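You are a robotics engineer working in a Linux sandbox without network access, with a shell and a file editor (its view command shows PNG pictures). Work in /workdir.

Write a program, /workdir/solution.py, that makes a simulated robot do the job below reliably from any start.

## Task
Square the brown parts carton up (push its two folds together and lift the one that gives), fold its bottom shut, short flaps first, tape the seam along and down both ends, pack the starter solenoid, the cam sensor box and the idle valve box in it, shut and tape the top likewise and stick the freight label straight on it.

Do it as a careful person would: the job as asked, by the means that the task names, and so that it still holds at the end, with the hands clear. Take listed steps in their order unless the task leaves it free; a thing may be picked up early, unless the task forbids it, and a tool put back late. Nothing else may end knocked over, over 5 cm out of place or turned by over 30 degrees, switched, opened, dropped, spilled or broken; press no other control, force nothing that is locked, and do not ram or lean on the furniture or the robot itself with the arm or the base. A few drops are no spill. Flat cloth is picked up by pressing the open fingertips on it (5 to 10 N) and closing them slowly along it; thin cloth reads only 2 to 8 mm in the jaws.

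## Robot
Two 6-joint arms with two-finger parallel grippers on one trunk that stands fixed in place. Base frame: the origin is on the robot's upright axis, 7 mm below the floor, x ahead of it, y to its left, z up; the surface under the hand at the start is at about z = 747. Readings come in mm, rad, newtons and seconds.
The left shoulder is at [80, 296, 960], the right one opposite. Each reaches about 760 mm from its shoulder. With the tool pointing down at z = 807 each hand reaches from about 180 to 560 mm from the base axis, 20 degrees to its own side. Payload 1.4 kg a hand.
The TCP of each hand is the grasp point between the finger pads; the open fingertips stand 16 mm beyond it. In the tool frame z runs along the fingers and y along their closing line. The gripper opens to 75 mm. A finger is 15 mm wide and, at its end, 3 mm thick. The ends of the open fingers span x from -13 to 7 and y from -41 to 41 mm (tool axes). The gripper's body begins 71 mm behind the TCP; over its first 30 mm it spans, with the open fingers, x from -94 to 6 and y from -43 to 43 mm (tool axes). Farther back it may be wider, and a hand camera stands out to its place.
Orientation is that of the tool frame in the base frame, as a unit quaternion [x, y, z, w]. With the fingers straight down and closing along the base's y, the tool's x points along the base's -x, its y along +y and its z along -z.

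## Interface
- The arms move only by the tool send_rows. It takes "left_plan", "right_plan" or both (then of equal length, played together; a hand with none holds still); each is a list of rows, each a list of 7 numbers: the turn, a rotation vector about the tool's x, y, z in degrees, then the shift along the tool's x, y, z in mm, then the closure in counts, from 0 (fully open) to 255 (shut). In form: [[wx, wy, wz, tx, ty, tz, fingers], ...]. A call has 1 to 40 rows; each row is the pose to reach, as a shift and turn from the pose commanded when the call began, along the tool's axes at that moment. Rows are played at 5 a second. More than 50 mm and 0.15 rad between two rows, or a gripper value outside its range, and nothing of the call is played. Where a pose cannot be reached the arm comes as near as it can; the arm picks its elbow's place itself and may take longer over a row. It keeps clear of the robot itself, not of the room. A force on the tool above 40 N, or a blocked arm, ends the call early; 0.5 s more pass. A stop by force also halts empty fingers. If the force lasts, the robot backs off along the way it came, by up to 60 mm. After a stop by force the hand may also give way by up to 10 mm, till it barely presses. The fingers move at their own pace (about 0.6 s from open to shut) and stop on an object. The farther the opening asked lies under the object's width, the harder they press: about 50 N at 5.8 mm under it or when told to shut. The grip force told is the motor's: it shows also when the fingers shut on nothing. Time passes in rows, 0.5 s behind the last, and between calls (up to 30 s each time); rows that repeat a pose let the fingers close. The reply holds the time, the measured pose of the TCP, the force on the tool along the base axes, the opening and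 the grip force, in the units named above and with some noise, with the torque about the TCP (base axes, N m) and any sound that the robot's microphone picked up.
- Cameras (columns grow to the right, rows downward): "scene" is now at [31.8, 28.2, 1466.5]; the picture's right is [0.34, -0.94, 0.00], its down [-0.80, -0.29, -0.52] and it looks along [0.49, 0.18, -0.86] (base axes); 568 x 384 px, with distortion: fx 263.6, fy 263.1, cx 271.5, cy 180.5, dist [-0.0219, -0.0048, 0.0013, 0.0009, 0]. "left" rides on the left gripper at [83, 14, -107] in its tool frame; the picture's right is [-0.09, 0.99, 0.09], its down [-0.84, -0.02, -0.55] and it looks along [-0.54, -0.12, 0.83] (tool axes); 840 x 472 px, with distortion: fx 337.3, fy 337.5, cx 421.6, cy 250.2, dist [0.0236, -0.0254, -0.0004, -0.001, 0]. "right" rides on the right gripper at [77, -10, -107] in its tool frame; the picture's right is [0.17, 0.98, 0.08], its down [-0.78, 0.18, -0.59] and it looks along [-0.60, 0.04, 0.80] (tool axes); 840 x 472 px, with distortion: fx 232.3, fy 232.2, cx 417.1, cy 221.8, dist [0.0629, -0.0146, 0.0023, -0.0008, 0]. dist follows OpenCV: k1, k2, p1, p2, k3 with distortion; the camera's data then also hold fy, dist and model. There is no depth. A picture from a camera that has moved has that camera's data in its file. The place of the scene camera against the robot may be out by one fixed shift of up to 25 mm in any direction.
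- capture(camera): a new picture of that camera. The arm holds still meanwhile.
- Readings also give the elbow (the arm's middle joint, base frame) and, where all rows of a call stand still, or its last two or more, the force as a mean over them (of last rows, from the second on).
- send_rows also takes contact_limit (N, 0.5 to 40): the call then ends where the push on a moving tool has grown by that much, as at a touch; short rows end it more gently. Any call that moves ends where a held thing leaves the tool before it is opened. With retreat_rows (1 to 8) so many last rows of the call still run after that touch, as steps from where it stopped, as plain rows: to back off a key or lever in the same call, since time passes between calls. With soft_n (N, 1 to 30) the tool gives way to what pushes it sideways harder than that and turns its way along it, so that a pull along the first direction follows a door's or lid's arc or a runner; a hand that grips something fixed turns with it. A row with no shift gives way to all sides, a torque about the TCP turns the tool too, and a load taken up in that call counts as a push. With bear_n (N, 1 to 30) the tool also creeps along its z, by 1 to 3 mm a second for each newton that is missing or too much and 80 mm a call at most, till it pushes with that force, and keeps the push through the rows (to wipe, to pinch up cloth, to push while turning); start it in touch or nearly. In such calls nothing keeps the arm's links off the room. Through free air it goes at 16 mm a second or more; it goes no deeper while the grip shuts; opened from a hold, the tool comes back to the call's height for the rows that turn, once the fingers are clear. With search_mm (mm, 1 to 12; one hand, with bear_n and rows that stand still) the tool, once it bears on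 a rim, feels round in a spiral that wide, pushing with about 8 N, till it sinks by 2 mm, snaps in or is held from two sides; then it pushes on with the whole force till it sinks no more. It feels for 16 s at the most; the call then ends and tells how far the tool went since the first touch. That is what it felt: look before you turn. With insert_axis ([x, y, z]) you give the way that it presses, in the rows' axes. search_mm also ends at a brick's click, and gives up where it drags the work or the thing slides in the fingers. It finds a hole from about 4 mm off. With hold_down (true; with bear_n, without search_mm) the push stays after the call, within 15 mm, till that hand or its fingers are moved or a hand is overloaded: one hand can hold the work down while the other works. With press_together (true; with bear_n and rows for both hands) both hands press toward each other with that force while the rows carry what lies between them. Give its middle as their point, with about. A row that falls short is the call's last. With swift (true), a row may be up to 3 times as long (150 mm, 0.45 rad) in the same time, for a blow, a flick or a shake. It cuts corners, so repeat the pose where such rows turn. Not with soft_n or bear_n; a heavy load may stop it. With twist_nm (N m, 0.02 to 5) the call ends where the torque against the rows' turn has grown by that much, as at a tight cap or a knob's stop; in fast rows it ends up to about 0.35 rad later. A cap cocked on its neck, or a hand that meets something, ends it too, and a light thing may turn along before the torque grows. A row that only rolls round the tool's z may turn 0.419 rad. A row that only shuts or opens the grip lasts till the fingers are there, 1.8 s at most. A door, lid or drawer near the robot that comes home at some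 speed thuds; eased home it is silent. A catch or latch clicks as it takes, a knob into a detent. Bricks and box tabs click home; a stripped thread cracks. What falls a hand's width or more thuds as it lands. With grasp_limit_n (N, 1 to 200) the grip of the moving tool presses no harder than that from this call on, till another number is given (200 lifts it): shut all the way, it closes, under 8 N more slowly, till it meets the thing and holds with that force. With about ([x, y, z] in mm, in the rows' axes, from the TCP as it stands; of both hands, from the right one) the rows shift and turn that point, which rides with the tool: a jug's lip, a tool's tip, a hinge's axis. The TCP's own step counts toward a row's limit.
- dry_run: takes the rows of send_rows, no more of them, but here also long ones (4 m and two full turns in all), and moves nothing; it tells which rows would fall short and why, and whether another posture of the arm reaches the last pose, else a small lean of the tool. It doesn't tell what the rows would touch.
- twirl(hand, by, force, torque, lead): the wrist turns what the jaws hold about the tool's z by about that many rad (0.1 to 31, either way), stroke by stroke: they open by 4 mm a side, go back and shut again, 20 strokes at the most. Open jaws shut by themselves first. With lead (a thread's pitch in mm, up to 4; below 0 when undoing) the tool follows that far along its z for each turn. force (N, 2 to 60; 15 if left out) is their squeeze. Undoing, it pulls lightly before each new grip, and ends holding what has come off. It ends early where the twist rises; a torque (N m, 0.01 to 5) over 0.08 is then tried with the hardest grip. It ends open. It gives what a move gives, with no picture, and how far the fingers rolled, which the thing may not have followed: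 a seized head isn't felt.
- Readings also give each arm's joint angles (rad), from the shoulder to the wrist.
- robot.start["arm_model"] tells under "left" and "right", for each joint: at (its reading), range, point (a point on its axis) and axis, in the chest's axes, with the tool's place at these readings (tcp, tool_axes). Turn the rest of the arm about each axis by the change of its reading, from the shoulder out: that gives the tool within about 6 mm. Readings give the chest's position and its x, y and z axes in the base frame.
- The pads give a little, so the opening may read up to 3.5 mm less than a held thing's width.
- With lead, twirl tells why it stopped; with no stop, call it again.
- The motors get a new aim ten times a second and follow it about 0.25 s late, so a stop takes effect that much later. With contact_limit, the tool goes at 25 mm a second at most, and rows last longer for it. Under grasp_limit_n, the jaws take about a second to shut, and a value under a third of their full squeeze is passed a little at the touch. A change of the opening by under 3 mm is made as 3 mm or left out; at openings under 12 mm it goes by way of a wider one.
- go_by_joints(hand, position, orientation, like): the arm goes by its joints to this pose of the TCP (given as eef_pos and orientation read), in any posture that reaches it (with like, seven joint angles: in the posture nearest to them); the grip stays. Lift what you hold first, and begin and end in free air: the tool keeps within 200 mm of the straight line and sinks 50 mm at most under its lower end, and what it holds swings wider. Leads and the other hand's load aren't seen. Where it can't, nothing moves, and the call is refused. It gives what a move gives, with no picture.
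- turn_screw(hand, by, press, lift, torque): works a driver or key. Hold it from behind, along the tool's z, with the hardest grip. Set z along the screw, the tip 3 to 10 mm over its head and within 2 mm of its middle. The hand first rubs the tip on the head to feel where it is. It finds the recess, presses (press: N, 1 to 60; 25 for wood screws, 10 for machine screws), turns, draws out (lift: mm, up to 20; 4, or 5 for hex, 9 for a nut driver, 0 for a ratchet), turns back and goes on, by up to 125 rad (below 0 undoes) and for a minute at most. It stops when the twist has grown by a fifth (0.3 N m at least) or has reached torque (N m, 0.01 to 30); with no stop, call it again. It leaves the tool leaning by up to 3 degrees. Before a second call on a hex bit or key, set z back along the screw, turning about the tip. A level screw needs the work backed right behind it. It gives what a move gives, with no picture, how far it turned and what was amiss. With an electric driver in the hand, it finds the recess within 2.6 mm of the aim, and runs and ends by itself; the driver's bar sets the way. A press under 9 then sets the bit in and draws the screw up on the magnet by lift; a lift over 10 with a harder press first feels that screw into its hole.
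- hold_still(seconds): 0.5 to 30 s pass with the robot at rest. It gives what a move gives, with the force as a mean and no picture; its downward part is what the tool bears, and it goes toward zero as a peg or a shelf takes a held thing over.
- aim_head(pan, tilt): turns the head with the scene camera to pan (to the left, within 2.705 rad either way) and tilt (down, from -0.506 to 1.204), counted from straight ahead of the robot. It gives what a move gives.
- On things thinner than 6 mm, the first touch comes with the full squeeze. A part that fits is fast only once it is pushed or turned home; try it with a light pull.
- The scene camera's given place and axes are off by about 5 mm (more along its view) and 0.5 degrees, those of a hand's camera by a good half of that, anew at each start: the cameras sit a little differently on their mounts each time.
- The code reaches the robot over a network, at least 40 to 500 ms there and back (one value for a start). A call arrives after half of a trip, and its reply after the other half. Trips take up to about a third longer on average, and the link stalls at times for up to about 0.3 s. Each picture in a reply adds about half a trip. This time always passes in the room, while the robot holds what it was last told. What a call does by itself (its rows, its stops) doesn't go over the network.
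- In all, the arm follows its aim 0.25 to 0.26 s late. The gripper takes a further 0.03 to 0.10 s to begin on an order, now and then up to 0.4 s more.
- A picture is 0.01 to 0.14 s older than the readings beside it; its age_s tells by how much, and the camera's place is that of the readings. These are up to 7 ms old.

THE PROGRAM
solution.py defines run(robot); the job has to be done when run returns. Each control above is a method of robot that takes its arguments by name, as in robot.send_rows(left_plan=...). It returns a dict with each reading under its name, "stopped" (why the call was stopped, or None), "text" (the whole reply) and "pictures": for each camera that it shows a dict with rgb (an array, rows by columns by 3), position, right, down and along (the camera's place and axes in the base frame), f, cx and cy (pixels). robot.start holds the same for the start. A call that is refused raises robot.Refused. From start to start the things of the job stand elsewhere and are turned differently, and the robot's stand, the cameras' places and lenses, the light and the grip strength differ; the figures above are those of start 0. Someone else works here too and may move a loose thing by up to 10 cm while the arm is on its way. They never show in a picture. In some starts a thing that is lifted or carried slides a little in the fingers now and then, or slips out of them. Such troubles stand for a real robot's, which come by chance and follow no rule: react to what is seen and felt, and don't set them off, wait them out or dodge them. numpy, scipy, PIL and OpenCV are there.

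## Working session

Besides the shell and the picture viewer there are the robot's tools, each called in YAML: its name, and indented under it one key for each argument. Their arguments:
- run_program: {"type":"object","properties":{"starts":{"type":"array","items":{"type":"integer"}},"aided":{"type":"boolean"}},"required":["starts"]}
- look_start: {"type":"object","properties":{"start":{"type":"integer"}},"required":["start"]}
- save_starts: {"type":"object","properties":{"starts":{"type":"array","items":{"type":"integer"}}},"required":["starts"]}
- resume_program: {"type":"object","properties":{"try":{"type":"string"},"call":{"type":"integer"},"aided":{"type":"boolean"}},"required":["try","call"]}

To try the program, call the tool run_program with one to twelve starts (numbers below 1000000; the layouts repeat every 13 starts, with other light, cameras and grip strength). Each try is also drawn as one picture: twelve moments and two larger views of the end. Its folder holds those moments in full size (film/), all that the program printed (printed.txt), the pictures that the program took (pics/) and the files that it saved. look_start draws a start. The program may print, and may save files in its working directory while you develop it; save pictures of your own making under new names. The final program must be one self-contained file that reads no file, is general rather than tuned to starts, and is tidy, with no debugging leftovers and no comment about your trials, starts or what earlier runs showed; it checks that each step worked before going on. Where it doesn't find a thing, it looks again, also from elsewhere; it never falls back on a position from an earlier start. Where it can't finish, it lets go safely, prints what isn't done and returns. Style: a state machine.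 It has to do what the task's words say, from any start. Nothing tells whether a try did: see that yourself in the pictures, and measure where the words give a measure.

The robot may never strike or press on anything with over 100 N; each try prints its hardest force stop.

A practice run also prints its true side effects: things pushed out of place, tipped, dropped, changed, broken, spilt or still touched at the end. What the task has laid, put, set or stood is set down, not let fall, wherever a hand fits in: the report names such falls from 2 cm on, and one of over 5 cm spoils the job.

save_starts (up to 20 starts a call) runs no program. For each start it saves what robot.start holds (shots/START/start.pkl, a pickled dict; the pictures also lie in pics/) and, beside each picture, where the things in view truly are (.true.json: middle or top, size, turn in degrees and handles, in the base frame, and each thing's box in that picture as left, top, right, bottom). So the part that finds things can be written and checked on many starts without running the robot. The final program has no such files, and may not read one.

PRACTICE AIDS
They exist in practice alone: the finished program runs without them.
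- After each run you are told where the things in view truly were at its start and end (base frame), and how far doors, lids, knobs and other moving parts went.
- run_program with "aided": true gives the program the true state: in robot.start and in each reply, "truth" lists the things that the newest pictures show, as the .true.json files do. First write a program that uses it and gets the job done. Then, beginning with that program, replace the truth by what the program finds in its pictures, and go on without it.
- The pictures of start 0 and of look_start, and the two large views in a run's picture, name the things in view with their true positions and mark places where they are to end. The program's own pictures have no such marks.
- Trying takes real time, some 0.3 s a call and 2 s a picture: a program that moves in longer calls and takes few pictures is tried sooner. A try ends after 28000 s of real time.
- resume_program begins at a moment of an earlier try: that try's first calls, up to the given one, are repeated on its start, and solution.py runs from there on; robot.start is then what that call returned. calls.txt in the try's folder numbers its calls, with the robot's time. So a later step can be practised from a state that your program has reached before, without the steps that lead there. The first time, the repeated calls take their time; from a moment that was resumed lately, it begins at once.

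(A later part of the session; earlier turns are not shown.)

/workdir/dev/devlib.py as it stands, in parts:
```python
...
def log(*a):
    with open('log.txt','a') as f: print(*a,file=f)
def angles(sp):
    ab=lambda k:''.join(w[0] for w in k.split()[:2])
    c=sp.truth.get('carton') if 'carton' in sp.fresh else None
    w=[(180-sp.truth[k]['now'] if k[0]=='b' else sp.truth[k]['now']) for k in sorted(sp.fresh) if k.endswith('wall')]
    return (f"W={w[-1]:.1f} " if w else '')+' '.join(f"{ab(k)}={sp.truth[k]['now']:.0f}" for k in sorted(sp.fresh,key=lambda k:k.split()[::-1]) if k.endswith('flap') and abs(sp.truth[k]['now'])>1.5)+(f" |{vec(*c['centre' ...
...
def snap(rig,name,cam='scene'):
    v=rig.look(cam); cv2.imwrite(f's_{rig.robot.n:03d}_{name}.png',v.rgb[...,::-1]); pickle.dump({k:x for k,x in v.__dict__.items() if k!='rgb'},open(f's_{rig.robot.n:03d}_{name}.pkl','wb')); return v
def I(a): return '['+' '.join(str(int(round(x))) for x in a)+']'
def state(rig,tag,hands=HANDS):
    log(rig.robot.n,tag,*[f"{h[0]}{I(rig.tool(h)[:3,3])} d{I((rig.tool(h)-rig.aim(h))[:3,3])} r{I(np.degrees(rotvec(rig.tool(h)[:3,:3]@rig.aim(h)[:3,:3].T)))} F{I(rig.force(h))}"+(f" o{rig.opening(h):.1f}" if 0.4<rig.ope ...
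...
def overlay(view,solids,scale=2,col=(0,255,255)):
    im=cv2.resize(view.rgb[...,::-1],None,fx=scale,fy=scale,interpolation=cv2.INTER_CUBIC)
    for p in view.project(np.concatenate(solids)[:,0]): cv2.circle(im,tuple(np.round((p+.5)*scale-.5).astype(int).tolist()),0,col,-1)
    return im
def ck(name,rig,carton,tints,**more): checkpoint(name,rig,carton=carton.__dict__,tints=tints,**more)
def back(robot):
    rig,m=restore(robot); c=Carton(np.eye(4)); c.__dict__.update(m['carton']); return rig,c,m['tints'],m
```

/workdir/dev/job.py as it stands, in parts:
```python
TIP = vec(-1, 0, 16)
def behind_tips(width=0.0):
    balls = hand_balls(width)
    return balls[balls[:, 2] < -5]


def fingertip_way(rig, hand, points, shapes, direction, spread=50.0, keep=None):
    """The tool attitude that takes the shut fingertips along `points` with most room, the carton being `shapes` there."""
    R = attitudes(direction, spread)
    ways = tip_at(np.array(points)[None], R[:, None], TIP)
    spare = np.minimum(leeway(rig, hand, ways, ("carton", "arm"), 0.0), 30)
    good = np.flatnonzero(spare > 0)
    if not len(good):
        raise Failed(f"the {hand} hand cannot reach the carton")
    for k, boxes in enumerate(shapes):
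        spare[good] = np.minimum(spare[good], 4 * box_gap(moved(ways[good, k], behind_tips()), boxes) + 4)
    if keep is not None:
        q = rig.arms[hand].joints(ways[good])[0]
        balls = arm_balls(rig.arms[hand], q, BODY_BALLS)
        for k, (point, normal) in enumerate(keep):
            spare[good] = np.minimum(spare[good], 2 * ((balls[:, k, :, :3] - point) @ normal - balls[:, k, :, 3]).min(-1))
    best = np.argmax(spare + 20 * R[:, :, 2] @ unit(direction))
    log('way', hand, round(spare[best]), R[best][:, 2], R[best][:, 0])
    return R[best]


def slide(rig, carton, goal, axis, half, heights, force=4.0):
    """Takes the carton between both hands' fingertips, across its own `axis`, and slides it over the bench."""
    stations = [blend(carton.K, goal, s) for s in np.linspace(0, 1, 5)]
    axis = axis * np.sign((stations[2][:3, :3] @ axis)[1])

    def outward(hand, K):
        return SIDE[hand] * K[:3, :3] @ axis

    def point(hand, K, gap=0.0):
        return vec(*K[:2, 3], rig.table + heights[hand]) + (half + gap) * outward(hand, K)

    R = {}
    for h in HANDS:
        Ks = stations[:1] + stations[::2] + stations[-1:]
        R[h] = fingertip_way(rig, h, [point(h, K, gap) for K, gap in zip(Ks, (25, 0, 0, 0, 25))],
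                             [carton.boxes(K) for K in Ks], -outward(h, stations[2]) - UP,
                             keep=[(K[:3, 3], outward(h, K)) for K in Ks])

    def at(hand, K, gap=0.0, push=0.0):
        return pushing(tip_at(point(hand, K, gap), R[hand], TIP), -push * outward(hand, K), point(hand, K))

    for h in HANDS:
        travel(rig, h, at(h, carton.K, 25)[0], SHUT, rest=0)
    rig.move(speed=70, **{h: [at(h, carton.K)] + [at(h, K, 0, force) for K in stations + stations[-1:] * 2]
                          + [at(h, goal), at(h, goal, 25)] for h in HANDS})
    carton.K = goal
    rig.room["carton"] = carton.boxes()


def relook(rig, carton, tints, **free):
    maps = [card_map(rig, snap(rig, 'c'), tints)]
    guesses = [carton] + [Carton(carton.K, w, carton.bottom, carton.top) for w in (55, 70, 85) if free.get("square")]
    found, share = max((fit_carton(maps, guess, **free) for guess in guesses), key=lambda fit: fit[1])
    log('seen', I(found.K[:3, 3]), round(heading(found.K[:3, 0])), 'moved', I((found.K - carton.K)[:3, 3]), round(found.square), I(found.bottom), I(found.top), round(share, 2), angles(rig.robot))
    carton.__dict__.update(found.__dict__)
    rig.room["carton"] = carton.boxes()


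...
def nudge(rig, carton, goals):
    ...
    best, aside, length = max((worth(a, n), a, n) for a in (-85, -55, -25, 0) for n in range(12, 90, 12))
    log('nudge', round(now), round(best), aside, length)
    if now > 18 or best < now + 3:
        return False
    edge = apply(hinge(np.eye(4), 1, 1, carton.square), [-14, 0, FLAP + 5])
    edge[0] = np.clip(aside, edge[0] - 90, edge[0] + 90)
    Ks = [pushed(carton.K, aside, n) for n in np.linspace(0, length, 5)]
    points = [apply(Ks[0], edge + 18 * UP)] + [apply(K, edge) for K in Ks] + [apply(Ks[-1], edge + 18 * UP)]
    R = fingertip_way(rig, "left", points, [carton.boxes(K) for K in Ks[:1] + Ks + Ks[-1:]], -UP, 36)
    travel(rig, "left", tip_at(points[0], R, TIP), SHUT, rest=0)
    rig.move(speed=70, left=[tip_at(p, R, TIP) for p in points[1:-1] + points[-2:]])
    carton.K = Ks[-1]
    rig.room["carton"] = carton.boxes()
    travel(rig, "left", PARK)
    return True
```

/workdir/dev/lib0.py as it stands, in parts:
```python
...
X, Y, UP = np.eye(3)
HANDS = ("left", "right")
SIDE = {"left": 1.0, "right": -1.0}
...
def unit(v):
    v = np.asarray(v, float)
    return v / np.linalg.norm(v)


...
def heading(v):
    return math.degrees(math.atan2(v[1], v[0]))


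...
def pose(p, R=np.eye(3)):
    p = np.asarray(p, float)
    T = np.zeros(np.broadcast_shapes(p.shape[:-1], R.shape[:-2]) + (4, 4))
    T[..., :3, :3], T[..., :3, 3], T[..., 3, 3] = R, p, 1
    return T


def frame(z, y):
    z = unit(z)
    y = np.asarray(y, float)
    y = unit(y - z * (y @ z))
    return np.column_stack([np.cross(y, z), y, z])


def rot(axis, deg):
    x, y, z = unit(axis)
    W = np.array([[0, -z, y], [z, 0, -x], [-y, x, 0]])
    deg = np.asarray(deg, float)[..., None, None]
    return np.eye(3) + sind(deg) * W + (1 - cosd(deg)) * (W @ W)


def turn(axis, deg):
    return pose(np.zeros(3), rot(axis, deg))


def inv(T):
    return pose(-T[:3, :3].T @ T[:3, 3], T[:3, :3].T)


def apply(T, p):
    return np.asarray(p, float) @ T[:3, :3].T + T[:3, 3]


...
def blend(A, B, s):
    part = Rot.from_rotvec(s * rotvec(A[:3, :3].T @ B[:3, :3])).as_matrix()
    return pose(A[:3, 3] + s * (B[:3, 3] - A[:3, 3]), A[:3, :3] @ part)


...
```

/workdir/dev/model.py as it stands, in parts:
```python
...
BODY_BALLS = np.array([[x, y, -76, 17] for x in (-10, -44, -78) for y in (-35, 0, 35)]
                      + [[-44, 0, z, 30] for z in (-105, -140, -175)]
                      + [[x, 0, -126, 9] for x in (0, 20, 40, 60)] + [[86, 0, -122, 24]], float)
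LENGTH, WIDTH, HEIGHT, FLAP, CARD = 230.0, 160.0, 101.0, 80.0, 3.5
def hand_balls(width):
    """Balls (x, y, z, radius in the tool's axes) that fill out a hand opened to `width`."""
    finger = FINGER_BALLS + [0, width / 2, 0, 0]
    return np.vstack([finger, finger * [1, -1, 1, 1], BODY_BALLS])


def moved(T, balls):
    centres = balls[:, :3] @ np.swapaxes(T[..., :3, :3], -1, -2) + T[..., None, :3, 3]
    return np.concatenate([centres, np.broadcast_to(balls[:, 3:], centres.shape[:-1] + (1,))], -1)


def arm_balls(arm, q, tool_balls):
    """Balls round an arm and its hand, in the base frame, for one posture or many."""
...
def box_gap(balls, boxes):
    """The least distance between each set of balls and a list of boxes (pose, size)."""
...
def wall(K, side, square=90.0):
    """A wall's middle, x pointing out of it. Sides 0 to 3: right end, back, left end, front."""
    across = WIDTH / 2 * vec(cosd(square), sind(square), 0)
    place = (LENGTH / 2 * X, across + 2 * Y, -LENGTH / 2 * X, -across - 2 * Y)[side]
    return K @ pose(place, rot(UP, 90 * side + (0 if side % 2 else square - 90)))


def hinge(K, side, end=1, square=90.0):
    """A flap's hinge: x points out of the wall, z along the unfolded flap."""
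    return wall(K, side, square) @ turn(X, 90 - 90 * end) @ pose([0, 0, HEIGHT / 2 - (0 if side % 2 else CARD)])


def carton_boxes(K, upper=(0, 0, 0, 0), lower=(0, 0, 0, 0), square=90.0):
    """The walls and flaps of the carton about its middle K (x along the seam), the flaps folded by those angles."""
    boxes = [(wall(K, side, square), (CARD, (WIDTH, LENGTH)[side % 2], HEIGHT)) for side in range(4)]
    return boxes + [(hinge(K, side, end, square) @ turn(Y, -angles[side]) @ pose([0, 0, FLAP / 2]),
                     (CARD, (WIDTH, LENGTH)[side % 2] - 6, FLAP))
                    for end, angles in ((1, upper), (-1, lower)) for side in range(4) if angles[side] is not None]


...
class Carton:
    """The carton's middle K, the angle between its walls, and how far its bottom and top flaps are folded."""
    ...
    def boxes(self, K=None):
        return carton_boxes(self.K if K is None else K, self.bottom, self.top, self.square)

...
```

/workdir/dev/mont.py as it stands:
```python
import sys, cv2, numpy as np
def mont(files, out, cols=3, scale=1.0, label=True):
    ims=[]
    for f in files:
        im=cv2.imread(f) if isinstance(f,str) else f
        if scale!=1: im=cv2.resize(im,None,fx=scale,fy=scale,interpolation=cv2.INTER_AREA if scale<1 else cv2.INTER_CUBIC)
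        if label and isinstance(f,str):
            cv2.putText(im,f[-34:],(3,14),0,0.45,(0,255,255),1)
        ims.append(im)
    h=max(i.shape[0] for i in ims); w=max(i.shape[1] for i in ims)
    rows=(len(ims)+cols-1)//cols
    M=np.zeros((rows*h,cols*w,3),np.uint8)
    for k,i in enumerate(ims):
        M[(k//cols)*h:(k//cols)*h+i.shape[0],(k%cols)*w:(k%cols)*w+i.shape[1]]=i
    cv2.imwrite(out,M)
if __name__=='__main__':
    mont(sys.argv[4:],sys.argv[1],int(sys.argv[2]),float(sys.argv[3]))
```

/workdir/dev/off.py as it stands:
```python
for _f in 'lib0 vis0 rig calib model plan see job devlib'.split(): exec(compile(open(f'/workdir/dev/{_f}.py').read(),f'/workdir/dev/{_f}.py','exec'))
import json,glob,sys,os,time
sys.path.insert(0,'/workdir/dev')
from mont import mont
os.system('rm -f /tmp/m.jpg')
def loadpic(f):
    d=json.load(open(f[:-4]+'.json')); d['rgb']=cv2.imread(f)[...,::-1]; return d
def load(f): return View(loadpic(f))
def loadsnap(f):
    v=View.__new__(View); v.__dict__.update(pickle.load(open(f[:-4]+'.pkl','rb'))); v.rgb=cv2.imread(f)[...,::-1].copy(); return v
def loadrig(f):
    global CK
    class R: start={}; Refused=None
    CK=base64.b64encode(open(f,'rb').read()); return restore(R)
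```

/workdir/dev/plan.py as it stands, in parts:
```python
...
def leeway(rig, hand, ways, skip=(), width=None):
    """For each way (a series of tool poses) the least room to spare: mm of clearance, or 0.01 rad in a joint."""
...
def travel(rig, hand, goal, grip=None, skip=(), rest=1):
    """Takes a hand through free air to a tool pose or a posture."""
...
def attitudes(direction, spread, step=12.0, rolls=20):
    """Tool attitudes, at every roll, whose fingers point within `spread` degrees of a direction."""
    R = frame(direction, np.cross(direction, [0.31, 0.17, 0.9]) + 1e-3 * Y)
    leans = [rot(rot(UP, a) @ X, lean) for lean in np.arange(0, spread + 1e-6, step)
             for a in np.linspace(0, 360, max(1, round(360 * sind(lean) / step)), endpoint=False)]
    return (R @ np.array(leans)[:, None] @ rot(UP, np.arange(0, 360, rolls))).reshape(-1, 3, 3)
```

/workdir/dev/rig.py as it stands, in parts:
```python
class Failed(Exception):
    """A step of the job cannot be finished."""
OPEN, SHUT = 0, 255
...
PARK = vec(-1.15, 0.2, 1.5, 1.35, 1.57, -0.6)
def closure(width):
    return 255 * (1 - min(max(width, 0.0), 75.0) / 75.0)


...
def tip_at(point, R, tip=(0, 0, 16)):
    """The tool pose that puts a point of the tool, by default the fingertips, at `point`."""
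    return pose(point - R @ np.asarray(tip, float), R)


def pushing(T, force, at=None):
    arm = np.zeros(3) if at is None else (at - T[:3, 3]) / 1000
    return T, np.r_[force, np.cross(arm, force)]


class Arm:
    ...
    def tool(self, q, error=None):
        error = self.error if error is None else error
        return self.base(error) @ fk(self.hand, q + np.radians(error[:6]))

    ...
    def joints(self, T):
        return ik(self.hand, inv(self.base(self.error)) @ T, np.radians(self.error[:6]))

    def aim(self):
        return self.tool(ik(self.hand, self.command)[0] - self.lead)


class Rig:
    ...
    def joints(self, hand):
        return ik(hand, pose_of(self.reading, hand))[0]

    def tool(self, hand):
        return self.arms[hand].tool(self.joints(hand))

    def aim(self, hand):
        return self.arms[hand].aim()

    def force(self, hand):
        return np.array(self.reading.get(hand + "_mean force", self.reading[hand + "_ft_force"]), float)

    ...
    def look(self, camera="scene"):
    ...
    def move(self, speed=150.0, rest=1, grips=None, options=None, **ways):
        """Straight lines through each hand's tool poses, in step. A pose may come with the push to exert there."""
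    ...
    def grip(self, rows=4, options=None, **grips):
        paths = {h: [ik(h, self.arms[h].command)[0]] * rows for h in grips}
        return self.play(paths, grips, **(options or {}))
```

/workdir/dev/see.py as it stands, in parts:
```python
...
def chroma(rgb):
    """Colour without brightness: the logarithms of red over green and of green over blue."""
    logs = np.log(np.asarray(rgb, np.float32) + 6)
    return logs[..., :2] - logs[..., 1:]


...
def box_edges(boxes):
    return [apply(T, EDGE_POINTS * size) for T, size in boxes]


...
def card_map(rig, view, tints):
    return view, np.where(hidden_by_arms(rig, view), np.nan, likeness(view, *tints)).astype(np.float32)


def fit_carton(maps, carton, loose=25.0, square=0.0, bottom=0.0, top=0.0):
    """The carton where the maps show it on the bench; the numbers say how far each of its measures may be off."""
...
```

View /tmp/m.jpg

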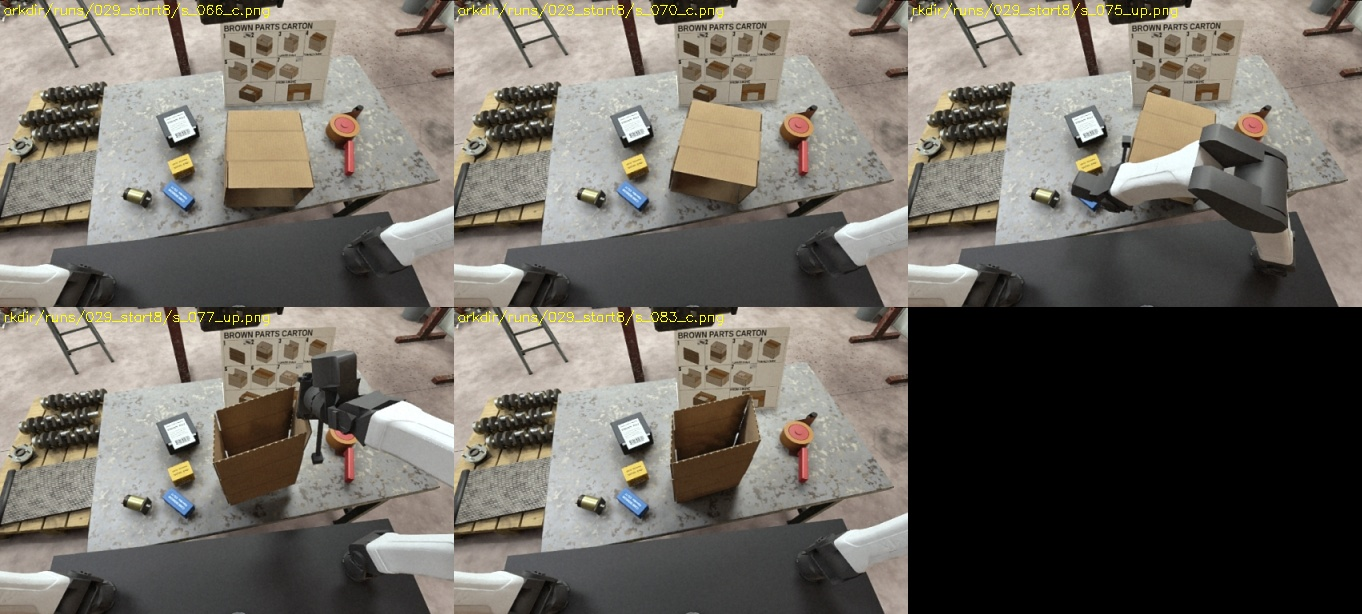

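```bash
cd /workdir && cat >> dev/off.py <<'E'
def loadck(f):
    rig,m=loadrig(f); c=Carton(np.eye(4)); c.__dict__.update(m['carton']); return rig,c,m['tints'],m
E
cat > /tmp/s3.py <<'E'
exec(open('/workdir/dev/off.py').read())
rig,c,tints,m=loadck('/workdir/runs/029_start8/ck_stand.pkl')
v=loadsnap('/workdir/runs/029_start8/s_083_c.png'); mp=card_map(rig,v,tints)
for k in range(3):
    c,sh=fit_carton([mp],c,square=8); print(c.K[:3,3],heading(c.K[:3,0]),c.square,sh)
a=overlay(v,box_edges(c.boxes()),3)[270:780,750:1200]; b=cv2.resize(np.nan_to_num(mp[1])*255,None,fx=3,fy=3)[270:780,750:1200].astype(np.uint8)
cv2.imwrite('/tmp/m.jpg',np.hstack([a,np.dstack([b]*3)])); print(tints, chroma(v.rgb[[150,200,165],[320,330,350]])*10)
E
python3 /tmp/s3.py
```

```text
[ 420.5 -113.   864.9] 100.45017955708825 72.80128076588855 0.8411214953271028
[ 420.2 -113.   864.9] 100.53399899923608 72.76338564134447 0.8317757009345794
[ 420.1 -112.8  864.9] 100.54958796315445 72.87260031252266 0.8317757009345794
(array([0.1, 0.3], dtype=float32), array([0. , 0.1], dtype=float32)) [[4.2 5.7]
 [4.  5.2]
 [1.1 1.7]]
```

View /tmp/m.jpg

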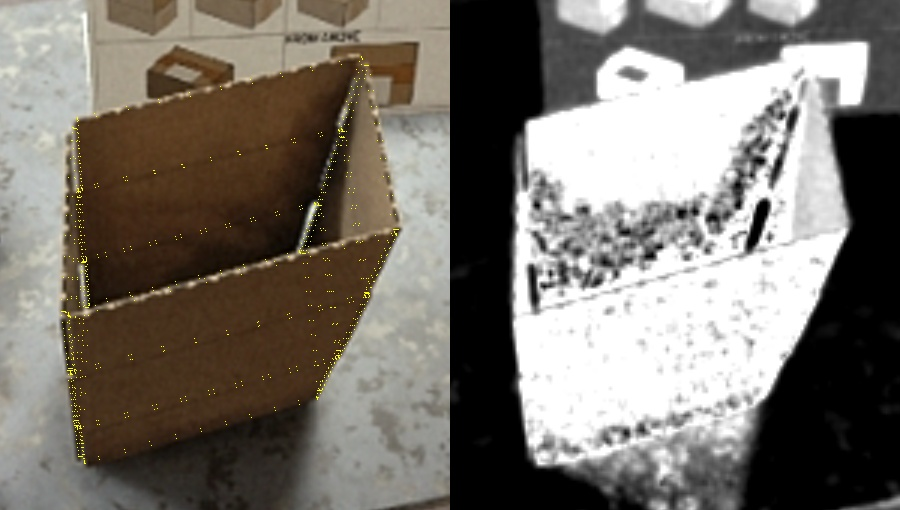

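```bash
cd /workdir && python3 - <<'E'
s=open('dev/job.py').read()
s=s.replace('''key=lambda fit: fit[1])
''','''key=lambda fit: fit[1])
    found, share = fit_carton(maps, found, **free)
''')
a=s.index('def fingertip_way'); b=s.index('def slide'); c=s.index('def relook')
s=s[:a]+'''def fingertip_way(rig, hand, frames, shapes, direction, spread=50.0, keep=None):
    """Tool poses that carry the shut fingertips with `frames` and leave most room, the carton being `shapes` there.

    The arm stays on the outer side of the plane `keep`, given as a point and a normal."""
    R = attitudes(direction, spread)
    ways = np.array(frames)[None] @ tip_at(np.zeros(3), R, TIP)[:, None]
    spare = np.minimum(leeway(rig, hand, ways, ("carton", "arm"), 0.0), 30)
    good = np.flatnonzero(spare > 0)
    if not len(good):
        raise Failed(f"the {hand} hand cannot reach the carton")
    for k, boxes in enumerate(shapes):
        spare[good] = np.minimum(spare[good], 4 * box_gap(moved(ways[good, k], behind_tips()), boxes) + 12)
    if keep is not None:
        balls = arm_balls(rig.arms[hand], rig.arms[hand].joints(ways[good])[0], BODY_BALLS)
        spare[good] = np.minimum(spare[good], 2 * ((balls[..., :3] - keep[0]) @ keep[1] - balls[..., 3]).min((1, 2)))
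    best = np.argmax(spare + 20 * R[:, :, 2] @ unit(direction))
    log('way', hand, round(spare[best]), R[best][:, 2], R[best][:, 0])
    return ways[best]


'''+s[c:]
s=s.replace('''    R = fingertip_way(rig, "left", points, [carton.boxes(K) for K in Ks[:1] + Ks + Ks[-1:]], -UP, 36)
    travel(rig, "left", tip_at(points[0], R, TIP), SHUT, rest=0)
    rig.move(speed=70, left=[tip_at(p, R, TIP) for p in points[1:-1] + points[-2:]])
''','''    way = fingertip_way(rig, "left", pose(points), [carton.boxes(K) for K in Ks[:1] + Ks + Ks[-1:]], -UP, 36)
    travel(rig, "left", way[0], SHUT, rest=0)
    rig.move(speed=70, left=[*way[1:-1], *way[-2:]])
''')
open('dev/job.py','w').write(s)
E
cat > dev/e13.py <<'E'
def main(robot):
    rig,c,tints,m=back(robot)
    relook(rig,c,tints,square=8)
    side={h:max((0,2),key=lambda s:SIDE[h]*wall(c.K,s)[1,0]) for h in HANDS}
    sq=lambda a:np.interp(a,(5,35),(c.square,90))
    def F(h,a): return hinge(c.K,side[h],1,sq(a))@turn(Y,-a)@pose([4,0,np.interp(a,(0,90,140),(62,60,58))])
    def fr(h,a): return pose(F(h,a)[:3,3],rot(F(h,90)[:3,1],-0.3*max(a,0)))
    A=[-20,0,30,60,90,115,140]; G={}
    for h in HANDS:
        n=wall(c.K,side[h])[:3,0]
        w=fingertip_way(rig,h,[fr(h,a) for a in A],[carton_boxes(c.K,(max(a,0),0,max(a,0),0),square=sq(a)) for a in A],-n-0.8*UP,40,keep=(c.K[:3,3],n))
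        G[h]=inv(fr(h,A[0]))@w[0]
    def at(h,a,f=0): return pushing(fr(h,a)@G[h],-f*F(h,min(a,110))[:3,0],F(h,a)[:3,3])
    def rep(tag):
        rig.look('left'); t=angles(rig.robot); rig.look('right')
        P=[apply(inv(hinge(c.K,side[h]))@rig.tool(h),TIP) for h in HANDS]
        log(rig.robot.n,tag,[(round(math.degrees(math.atan2(-p[0],p[2]))),round(np.hypot(p[0],p[2])),round(p[1])) for p in P],I(rig.force('left')),I(rig.force('right')),t,'//',angles(rig.robot))
    def go(*K): rig.move(speed=70,rest=2,**{h:[at(h,*k) for k in K] for h in HANDS}); rep(K[-1])
    for h in HANDS: travel(rig,h,at(h,-20)[0],SHUT,rest=0)
    go((0,0),(10,3),(30,4)); go((45,5),(60,5)); snap(rig,'60'); go((75,5),(90,5)); snap(rig,'90')
    go((75,0),(60,0),(45,0),(30,0))
    go((45,0),(60,2),(75,4),(90,5),(105,5),(115,5)); go((128,5),(140,5)); snap(rig,'140')
    go(*[(a,0) for a in (128,115,100,85,70,55)])
    c.square=90; c.bottom[[0,2]]=80; rig.room['carton']=c.boxes()
    for h in HANDS: travel(rig,h,PARK)
    relook(rig,c,tints,square=8); ck('short',rig,c,tints)
E
./b dev/e13.py runs/029_start8/ck_stand.pkl | tail -2; grep way /tmp/fake/log.txt
```

```text
seen [430 -113 865] 97 moved [0 0 0] 90 [80 0 80 0] [0 0 0 0] 1.0 
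checkpoint short 113 37.0 s
way left 26 [ 0.1 -0.9 -0.4] [-0.2  0.4 -0.9]
way right 16 [ 0.2  0.9 -0.4] [-0.3 -0.3 -0.9]
```

resume_program:
  try: "029_start8"
  call: 83
  aided: true

```text
start 8: the program ran to its end; ended at 219 s after 30 calls; force stops 0; side effects: none; picture: runs/030_start8/film.png
truly, at the start (base frame, mm): brown parts carton middle [378.0, -123.0, 734.0], turned -96.0 degrees; starter solenoid middle [320.0, 281.0, 756.0], turned 68.0 degrees; brown parts carton inside top [334.0, -118.0, 816.0], turned -96.0 degrees; cam sensor box middle [309.0, 148.0, 752.0], turned 46.0 degrees; idle valve box middle [412.0, 137.0, 757.0], turned 110.0 degrees; freight label middle [549.0, 137.0, 808.0], turned -69.0 degrees; brown parts carton left wall middle [382.0, -88.0, 741.0], turned to 2.0 degrees (shut 90.0, open 0.0); brown parts carton front bottom flap middle [287.0, -113.0, 734.0], turned to 0.0 degrees (shut 90.0, open 0.0); brown parts carton left bottom flap middle [295.0, -79.0, 741.0], turned to 0.0 degrees (shut 90.0, open 0.0); brown parts carton back wall middle [362.0, -282.0, 744.0], turned to 178.0 degrees (shut 90.0, open 0.0); brown parts carton front top flap middle [469.0, -132.0, 734.0], turned to 0.0 degrees (shut 90.0, open 0.0); brown parts carton left top flap middle [469.0, -97.0, 741.0], turned to 0.0 degrees (shut 90.0, open 0.0); brown parts carton back bottom flap middle [271.0, -272.0, 744.0], turned to 0.0 degrees (shut 90.0, open 0.0); brown parts carton back top flap middle [453.0, -291.0, 744.0], turned to 0.0 degrees (shut 90.0, open 0.0); label feeder middle [574.0, 146.0, 770.0], turned -69.0 degrees; red tape gun middle [470.0, -464.0, 761.0], turned -20.0 degrees
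truly, at the end (base frame, mm): brown parts carton middle [422.0, -20.0, 864.0], turned 172.0 degrees; starter solenoid middle [320.0, 281.0, 756.0], turned 68.0 degrees; brown parts carton inside top [410.0, -101.0, 909.0], turned 172.0 degrees; cam sensor box middle [309.0, 148.0, 752.0], turned 46.0 degrees; idle valve box middle [412.0, 138.0, 757.0], turned 109.0 degrees; freight label middle [549.0, 137.0, 808.0], turned -69.0 degrees; red tape gun middle [470.0, -464.0, 761.0], turned -20.0 degrees
truly, parts that move: brown parts carton left wall turns from 90 (shut) to 0 (open) degrees: 2 at the start, 2 to 135 on the way, 45.9 at the end; brown parts carton front bottom flap turns from 90 (shut) to 0 (open) degrees: 0 at the start, -1.2 to 6.8 on the way, 1.4 at the end; brown parts carton left bottom flap turns from 90 (shut) to 0 (open) degrees: 0 at the start, -6 to 0.9 on the way, -0.4 at the end; brown parts carton back wall turns from 90 (shut) to 0 (open) degrees: 178 at the start, 45 to 178 on the way, 134.1 at the end; brown parts carton front top flap turns from 90 (shut) to 0 (open) degrees: 0 at the start, -1 to 0.9 on the way, -0.2 at the end; brown parts carton left top flap turns from 90 (shut) to 0 (open) degrees: 0 at the start, 0 to 1.3 on the way, 1 at the end; brown parts carton back bottom flap turns from 90 (shut) to 0 (open) degrees: 0 at the start, -1 to 5.4 on the way, 1.4 at the end; brown parts carton back top flap turns from 90 (shut) to 0 (open) degrees: 0 at the start, -4.1 to 0 on the way, -0.1 at the end
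```

```bash
cd /workdir && ./last 3 0.8
```

```text
/workdir/runs/030_start8
seen [419 -112 865] 101 moved [-11 0 0] 73 [0 0 0 0] [0 0 0 0] 0.83  |[ 484 -117  864] y101 t90
way left 26 [ 0.2 -0.9 -0.4] [-0.2  0.4 -0.9]
way right 12 [ 0.2  0.9 -0.4] [ 0.1 -0.4 -0.9]
89 (30, 4) [(31, 60, 5), (33, 62, -2)] [-1 2 0] [1 -2 0] W=44.5 rb=3 |[ 495 -112  864] y136 t90 // W=44.5 rb=3 |[ 495 -112  864] y136 t90
92 (60, 5) [(68, 51, 5), (66, 58, -7)] [-2 2 0] [2 -1 1] W=31.1 rb=3 |[ 479 -120  864] y141 t90 // W=31.1 rb=3 |[ 479 -120  864] y141 t90
96 (90, 5) [(87, 51, 4), (96, 53, -6)] [-1 2 5] [0 -2 3] W=19.3  |[ 477 -140  864] y141 t90 // W=19.3  |[ 477 -140  864] y141 t90
100 (30, 0) [(28, 59, 2), (26, 60, 1)] [2 -1 1] [-2 1 -1] W=50.2  |[466 -82 867] y154 t89 // W=50.2  |[466 -82 867] y154 t89
103 (115, 5) [(106, 50, -2), (112, 54, -4)] [-2 3 6] [-1 -2 7] W=19.8 bb=5 fb=5 lb=-3 rb=-4 bt=-3 |[453 -96 864] y168 t90 // W=19.8 bb=5 fb=5 lb=-3 rb=-4 bt=-3 |[453 -96 864] y168 t90
106 (140, 5) [(105, 51, -7), (130, 53, 1)] [-2 3 10] [-4 -3 9] W=14.8 bb=3 fb=7 lb=-5 rb=-2 bt=-4 |[456 -99 864] y169 t90 // W=14.8 bb=3 fb=7 lb=-5 rb=-2 bt=-4 |[456 -99 864] y169 t90
110 (55, 0) [(54, 60, 1), (51, 62, 1)] [3 -1 0] [-1 1 0] W=42.7  |[422 -46 879] y172 t98 // W=42.7  |[422 -46 879] y172 t98
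seen [442 -128 865] 104 moved [23 -16 0] 69 [80 0 80 0] [0 0 0 0] 0.41  |[422 -20 864] y172 t90
checkpoint short 113
```

View /tmp/m.jpg

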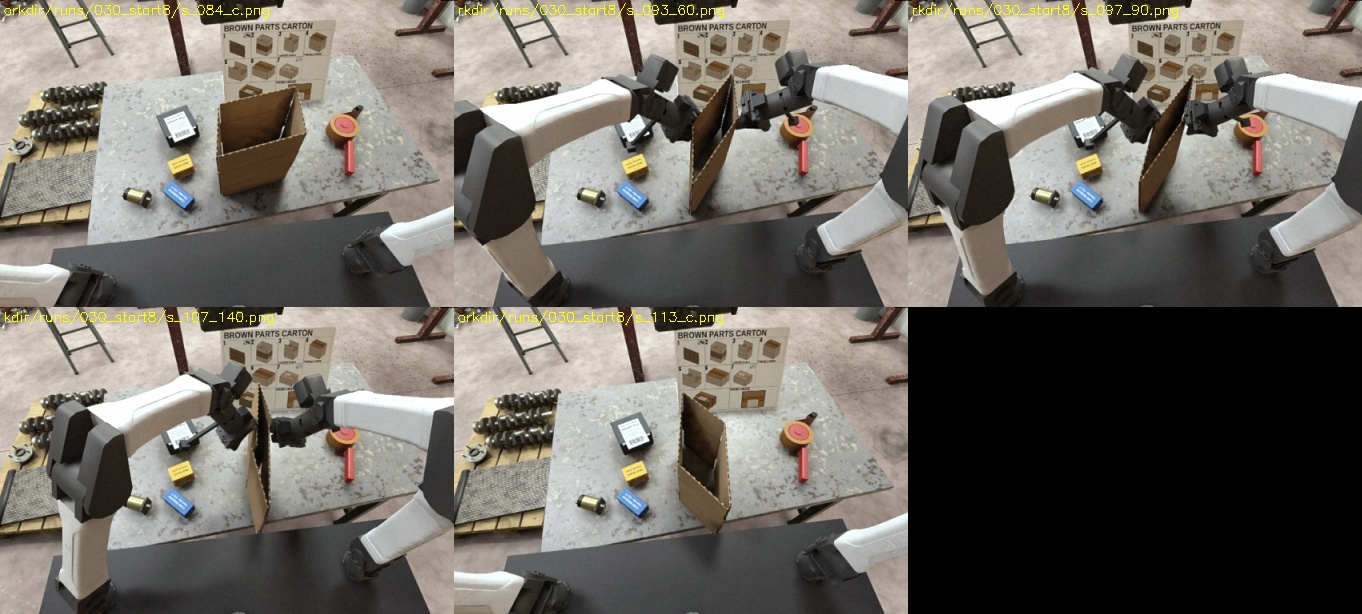

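```bash
cd /workdir && cat > /tmp/s4.py <<'E'
exec(open('/workdir/dev/off.py').read())
rig,c,tints,m=loadck('/workdir/runs/029_start8/ck_stand.pkl')
import itertools
P=list(itertools.product(range(-54,55,18),range(-70,71,10),(1,-1)))
G=np.array([pose([0,s,FLAP-12],rot(X,a)@frame(-UP,f*X)) for s,a,f in P]); A=np.arange(0,91,10)
for z in (131,50):
 for yaw in (90,110):
  K=pose([430,-110,rig.table+z],rot(UP,yaw))
  for side in (0,2):
    H=[hinge(K,side)@turn(Y,-a) for a in A]
    own=np.array([box_gap(moved(h@G,hand_balls(14)),carton_boxes(K,[None if s==side else 0 for s in range(4)])) for h in H])
    for hand in HANDS:
        L=np.array([leeway(rig,hand,(h@G)[:,None],('carton','arm'),14) for h in H])
        S=np.minimum.accumulate(np.minimum(L,2*own),0)
        k=max(np.flatnonzero(S.max(1)>8),default=0)
        print(z,yaw,'flap at y%+d'%hinge(K,side)[1,3],hand,S.max(1).astype(int),P[np.argmax(S[k])])
E
python3 /tmp/s4.py
```

```text
131 90 flap at y+5 left [ 66  53  42  27  17  -3 -20 -20 -20 -20] (-18, -60, 1)
131 90 flap at y+5 right [ 66  66  63  48  44  31   1 -19 -19 -24] (18, -30, 1)
131 90 flap at y-225 left [ -8 -12 -13 -16 -16 -16 -16 -16 -16 -16] (-36, 70, -1)
131 90 flap at y-225 right [ 81  79  63  50  44  26  -7 -20 -20 -20] (0, 30, -1)
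131 110 flap at y-1 left [  46   40   26    9  -21  -32  -42  -69  -95 -124] (-18, -70, 1)
131 110 flap at y-1 right [ 81  79  63  60  60  36   8 -20 -20 -29] (54, -10, 1)
131 110 flap at y-218 left [-86 -86 -86 -86 -86 -86 -86 -86 -86 -86] (54, 70, 1)
131 110 flap at y-218 right [ 81  79  69  69  60  44   8 -20 -20 -29] (-54, 10, -1)
50 90 flap at y+5 left [ 81  76  45  37  19  -3 -20 -20 -20 -20] (0, -50, 1)
50 90 flap at y+5 right [ 81  79  72  71  60  44  11 -19 -22 -31] (54, 0, 1)
50 90 flap at y-225 left [  6   0  -3  -3  -3 -16 -16 -16 -17 -20] (-18, 70, -1)
50 90 flap at y-225 right [ 92  89  81  71  60  31   0 -20 -20 -29] (-18, 30, -1)
50 110 flap at y-1 left [  65   46   38   23   -5  -26  -36  -54  -81 -111] (-18, -70, 1)
50 110 flap at y-1 right [ 91  89  81  71  60  45  11 -26 -26 -31] (54, 0, 1)
50 110 flap at y-218 left [-78 -78 -78 -78 -78 -78 -78 -78 -78 -78] (54, 70, 1)
50 110 flap at y-218 right [ 92  89  81  71  60  47   8 -21 -26 -30] (-54, 10, -1)
```

```bash
cd /workdir && cat >> dev/job.py <<'E'


def wedge(rig, carton, end, fold=54.0):
    """Pinches a short flap, twists the carton square by it and folds it in between the long flaps."""
    places = np.array([pose([0, s, FLAP - 12], rot(X, lean) @ frame(-UP, face * X))
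                       for s in range(-36, 37, 18) for lean in range(-60, 61, 10) for face in (1, -1)])
    stages = [(carton.square, 0), (91, 0), (90, fold / 3), (90, 2 * fold / 3), (90, fold)]
    best = (0,)
    for hand in HANDS:
        for side in (0, 2):
            flaps = [hinge(carton.K, side, end, square) @ turn(Y, -angle) for square, angle in stages]
            ways = np.array(flaps)[None] @ places[:, None]
            rest = [None if s == side else 0 for s in range(4)]
            own = box_gap(moved(ways[:, 1:], hand_balls(14)), carton_boxes(carton.K, rest, rest)).min(1)
            spare = np.minimum(leeway(rig, hand, ways, ("carton", "arm"), 14), 3 * own)
            best = max(best, (spare.max(), hand, side, flaps, ways[np.argmax(spare)]), key=lambda b: b[0])
    if not best[0]:
        raise Failed("no short flap is within reach")
    _, hand, side, flaps, way = best
    log('wedge', hand, side, round(best[0]))
    back = pose(-45 * UP)
    travel(rig, hand, way[0] @ back, closure(40))
    rig.move(speed=80, **{hand: way[0]})
    rig.grip(**{hand: SHUT}); state(rig, 'pinched', [hand])
    loads = [pushing(T, -force * UP, carton.K[:3, 3]) for T, force in zip(way, (0, 1, 2, 2.6, 2.8))]
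    for l in loads[1:]:
        rig.move(speed=90, rest=2, **{hand: l}); rig.look(hand); state(rig, 'fold', [hand])
    snap(rig, 'wedge')
    rig.move(speed=120, **{hand: [way[3], blend(way[2], way[3], 0.6)]})
    rig.grip(**{hand: closure(20)})
    rig.move(**{hand: rig.aim(hand) @ back}); rig.look(hand); state(rig, 'off', [hand])
    carton.square = 90.0
    (carton.bottom if end > 0 else carton.top)[side] = 27
    rig.room["carton"] = carton.boxes()
    travel(rig, hand, PARK)
E
python3 - <<'E'
s=open('/workdir/dev/e13.py').read()
s=s.replace("    side={","    wedge(rig,c,1); relook(rig,c,tints,square=8); ck('wedge',rig,c,tints)\n    side={",1)
open('/workdir/dev/e13.py','w').write(s)
E
./b dev/e13.py runs/029_start8/ck_stand.pkl | tail -2; grep 'way\|wedge' /tmp/fake/log.txt
```

```text
seen [430 -113 865] 97 moved [0 0 0] 90 [80 0 80 0] [0 0 0 0] 1.0 
checkpoint short 131 64.0 s
wedge right 0 35
checkpoint wedge 102
way left 26 [ 0.1 -0.9 -0.4] [-0.2  0.4 -0.9]
way right 16 [ 0.2  0.9 -0.4] [-0.3 -0.3 -0.9]
```

resume_program:
  try: "029_start8"
  call: 83
  aided: true

```text
start 8: the program ran to its end; ended at 249 s after 48 calls; force stops 0; side effects: none; picture: runs/031_start8/film.png
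truly, at the start (base frame, mm): brown parts carton middle [378.0, -123.0, 734.0], turned -96.0 degrees; starter solenoid middle [320.0, 281.0, 756.0], turned 68.0 degrees; brown parts carton inside top [334.0, -118.0, 816.0], turned -96.0 degrees; cam sensor box middle [309.0, 148.0, 752.0], turned 46.0 degrees; idle valve box middle [412.0, 137.0, 757.0], turned 110.0 degrees; freight label middle [549.0, 137.0, 808.0], turned -69.0 degrees; brown parts carton left wall middle [382.0, -88.0, 741.0], turned to 2.0 degrees (shut 90.0, open 0.0); brown parts carton front bottom flap middle [287.0, -113.0, 734.0], turned to 0.0 degrees (shut 90.0, open 0.0); brown parts carton left bottom flap middle [295.0, -79.0, 741.0], turned to 0.0 degrees (shut 90.0, open 0.0); brown parts carton back wall middle [362.0, -282.0, 744.0], turned to 178.0 degrees (shut 90.0, open 0.0); brown parts carton front top flap middle [469.0, -132.0, 734.0], turned to 0.0 degrees (shut 90.0, open 0.0); brown parts carton left top flap middle [469.0, -97.0, 741.0], turned to 0.0 degrees (shut 90.0, open 0.0); brown parts carton back bottom flap middle [271.0, -272.0, 744.0], turned to 0.0 degrees (shut 90.0, open 0.0); brown parts carton back top flap middle [453.0, -291.0, 744.0], turned to 0.0 degrees (shut 90.0, open 0.0); label feeder middle [574.0, 146.0, 770.0], turned -69.0 degrees; red tape gun middle [470.0, -464.0, 761.0], turned -20.0 degrees
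truly, at the end (base frame, mm): brown parts carton middle [491.0, -83.0, 864.0], turned 102.0 degrees; starter solenoid middle [320.0, 281.0, 756.0], turned 68.0 degrees; brown parts carton inside top [411.0, -100.0, 909.0], turned 102.0 degrees; cam sensor box middle [309.0, 148.0, 752.0], turned 46.0 degrees; idle valve box middle [412.0, 138.0, 757.0], turned 109.0 degrees; freight label middle [549.0, 137.0, 808.0], turned -69.0 degrees; red tape gun middle [470.0, -464.0, 761.0], turned -20.0 degrees
truly, parts that move: brown parts carton left wall turns from 90 (shut) to 0 (open) degrees: 2 at the start, 2 to 87.6 on the way, 87.6 at the end; brown parts carton front bottom flap turns from 90 (shut) to 0 (open) degrees: 0 at the start, -0.1 to 0.1 on the way, -0.1 at the end; brown parts carton left bottom flap turns from 90 (shut) to 0 (open) degrees: 0 at the start, 0 to 132 on the way, 75.3 at the end; brown parts carton back wall turns from 90 (shut) to 0 (open) degrees: 178 at the start, 92.4 to 178 on the way, 92.4 at the end; brown parts carton front top flap turns from 90 (shut) to 0 (open) degrees: 0 at the start, 0 to 2.1 on the way, 1.6 at the end; brown parts carton left top flap turns from 90 (shut) to 0 (open) degrees: 0 at the start, 0 to 1.2 on the way, 1.2 at the end; brown parts carton back bottom flap turns from 90 (shut) to 0 (open) degrees: 0 at the start, -2.6 to 1.4 on the way, -0.1 at the end; brown parts carton back top flap turns from 90 (shut) to 0 (open) degrees: 0 at the start, 0 to 0.4 on the way, 0.1 at the end
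```

```bash
cd /workdir && ./last 4 0.65
```

```text
/workdir/runs/031_start8
seen [420 -113 865] 101 moved [-10 0 0] 73 [0 0 0 0] [0 0 0 0] 0.84  |[ 484 -117  864] y101 t90
wedge right 0 35
87 pinched r[380 3 983] d[-1 1 3] r[0 0 0] F[0 0 0] o2.6 W=72.6  |[ 483 -119  864] y101 t90
89 fold r[379 6 983] d[-2 10 3] r[3 0 0] F[0 1 1] o2.6 W=87.6 rb=3 |[486 -83 864] y103 t90
91 fold r[384 -16 979] d[-1 7 2] r[1 0 0] F[1 2 3] o2.6 W=86.9 rb=19 |[488 -87 864] y104 t90
93 fold r[388 -38 969] d[0 4 2] r[0 0 1] F[1 1 3] o2.6 W=87.0 rb=36 |[488 -91 864] y104 t90
95 fold r[391 -55 954] d[0 3 2] r[0 0 0] F[-1 0 3] o2.6 W=86.6 rb=54 |[489 -93 864] y104 t90
100 off r[370 -56 1004] d[1 1 -1] r[0 0 0] F[-1 0 0] o19.7 W=86.4 rb=26 |[491 -96 864] y104 t90
seen [426 -112 865] 105 moved [5 0 0] 86 [27 0 0 0] [0 0 0 0] 0.74  |[491 -96 864] y104 t90
checkpoint wedge 102
way left 25 [ 0.2 -0.9 -0.4] [-0.2  0.4 -0.9]
way right 4 [ 0.2  0.7 -0.7] [-0.9 -0.  -0.3]
107 (30, 4) [(27, 60, 4), (25, 58, -1)] [-2 3 2] [2 -4 2] W=85.6 lb=11 rb=46 |[487 -80 864] y103 t90 // W=85.6 lb=11 rb=46 |[487 -80 864] y103 t90
110 (60, 5) [(57, 53, 3), (55, 61, 2)] [-2 4 3] [0 -3 5] W=86.8 bb=-3 lb=49 rb=71 |[489 -80 864] y103 t90 // W=86.8 bb=-3 lb=49 rb=71 |[489 -80 864] y103 t90
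114 (90, 5) [(97, 53, 2), (85, 61, 2)] [0 0 3] [0 0 5] W=87.6 lb=89 rb=102 |[488 -80 864] y102 t90 // W=87.6 lb=89 rb=102 |[488 -80 864] y102 t90
118 (30, 0) [(29, 60, 2), (27, 62, 0)] [1 -1 0] [-2 0 -1] W=87.6 lb=47 rb=55 ft=2 |[488 -80 864] y102 t90 // W=87.6 lb=47 rb=55 |[488 -80 864] y102 t90
121 (115, 5) [(124, 56, 2), (112, 56, -1)] [-1 0 2] [1 1 4] W=87.6 lb=124 rb=124 |[489 -82 864] y102 t90 // W=87.6 lb=124 rb=124 |[489 -82 864] y102 t90
124 (140, 5) [(147, 62, 1), (120, 55, 0)] [0 -1 1] [0 2 12] W=86.8 bb=-2 lb=132 rb=143 |[490 -84 864] y102 t90 // W=86.8 bb=-2 lb=132 rb=143 |[490 -84 864] y102 t90
128 (55, 0) [(53, 60, 1), (52, 62, -1)] [1 -1 0] [-2 0 -1] W=87.6 lb=75 rb=79 ft=2 |[491 -83 864] y102 t90 // W=87.6 lb=75 rb=79 |[491 -83 864] y102 t90
seen [425 -98 865] 102 moved [-1 14 0] 88 [80 0 80 0] [0 0 0 0] 0.8  |[491 -83 864] y102 t90
checkpoint short 131
```

View /tmp/m.jpg

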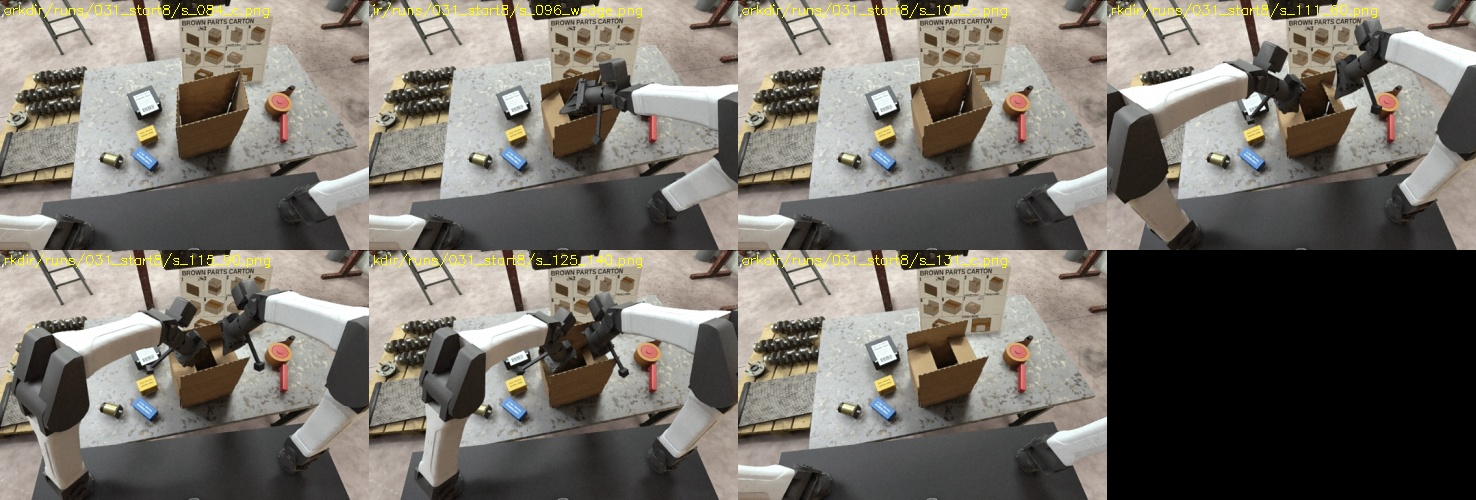

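```bash
cd /workdir && cat > dev/e14.py <<'E'
def main(robot):
    rig,c,tints,m=back(robot)
    u=c.K[:3,0]*np.sign(c.K[1,0])
    far=max((1,3),key=lambda s:wall(c.K,s)[0,0]); side=dict(left=4-far,right=far)
    def F(h,a): return hinge(c.K,side[h],1,c.square)@turn(Y,-a)@pose([4,0,np.interp(a,(0,90),(62,55))])
    def fr(h,a): return pose(F(h,a)[:3,3],rot(F(h,90)[:3,1],-0.25*max(a,0)))
    A=[-20,0,30,60,92]; G={}
    for h in HANDS:
        n=wall(c.K,side[h])[:3,0]
        w=fingertip_way(rig,h,[fr(h,a) for a in A],[carton_boxes(c.K,(90,max(a,0),90,max(a,0))) for a in A],-0.6*n-UP-0.7*SIDE[h]*u,40,keep=(c.K[:3,3],unit(SIDE[h]*u+0.5*n)))
        G[h]=inv(fr(h,A[0]))@w[0]
    def at(h,a,f=0): return pushing(fr(h,a)@G[h],-f*F(h,a)[:3,0],F(h,a)[:3,3])
    def rep(tag):
        rig.look('left')
        P=[apply(inv(hinge(c.K,side[h]))@rig.tool(h),TIP) for h in HANDS]
        log(rig.robot.n,tag,[(round(math.degrees(math.atan2(-p[0],p[2]))),round(np.hypot(p[0],p[2])),round(p[1])) for p in P],I(rig.force('left')),I(rig.force('right')),angles(rig.robot))
    def go(*K): rig.move(speed=70,rest=2,**{h:[at(h,*k) for k in K] for h in HANDS}); rep(K[-1])
    for h in HANDS: travel(rig,h,at(h,-20)[0],SHUT,rest=0)
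    go((0,0),(10,4),(25,6)); go((45,7)); snap(rig,'45'); go((60,7),(75,7),(90,8)); snap(rig,'90'); go((95,15))
    rig.robot.hold_still(seconds=5)
    go((90,3),(75,0),(60,0),(45,0),(30,0))
    c.bottom[:]=(85,50,85,50); rig.room['carton']=c.boxes()
    for h in HANDS: travel(rig,h,PARK)
    relook(rig,c,tints,bottom=(0,8,0,8)); ck('long',rig,c,tints)
E
./b dev/e14.py runs/031_start8/ck_short.pkl | tail -2; grep 'way\|wedge' /tmp/fake/log.txt;  sed -i 's/left=4-far,right=far/left=far,right=4-far/' dev/e14.py; ./b dev/e14.py runs/031_start8/ck_short.pkl | tail -1; grep 'way\|wedge' /tmp/fake/log.txt
```

```text
seen [425 -98 865] 102 moved [0 0 0] 88 [85 50 85 50] [0 0 0 0] 1.0 
checkpoint long 149 33.6 s
way left 30 [ 0.8 -0.4 -0.4] [-0.5 -0.1 -0.9]
way right 0 [-0.   0.7 -0.7] [-0.7  0.5  0.5]
checkpoint long 149 35.6 s
way left 3 [-0.1 -1.  -0.3] [-0.2  0.3 -0.9]
way right 30 [ 0.3  0.9 -0.4] [ 0.8 -0.5 -0.4]
```

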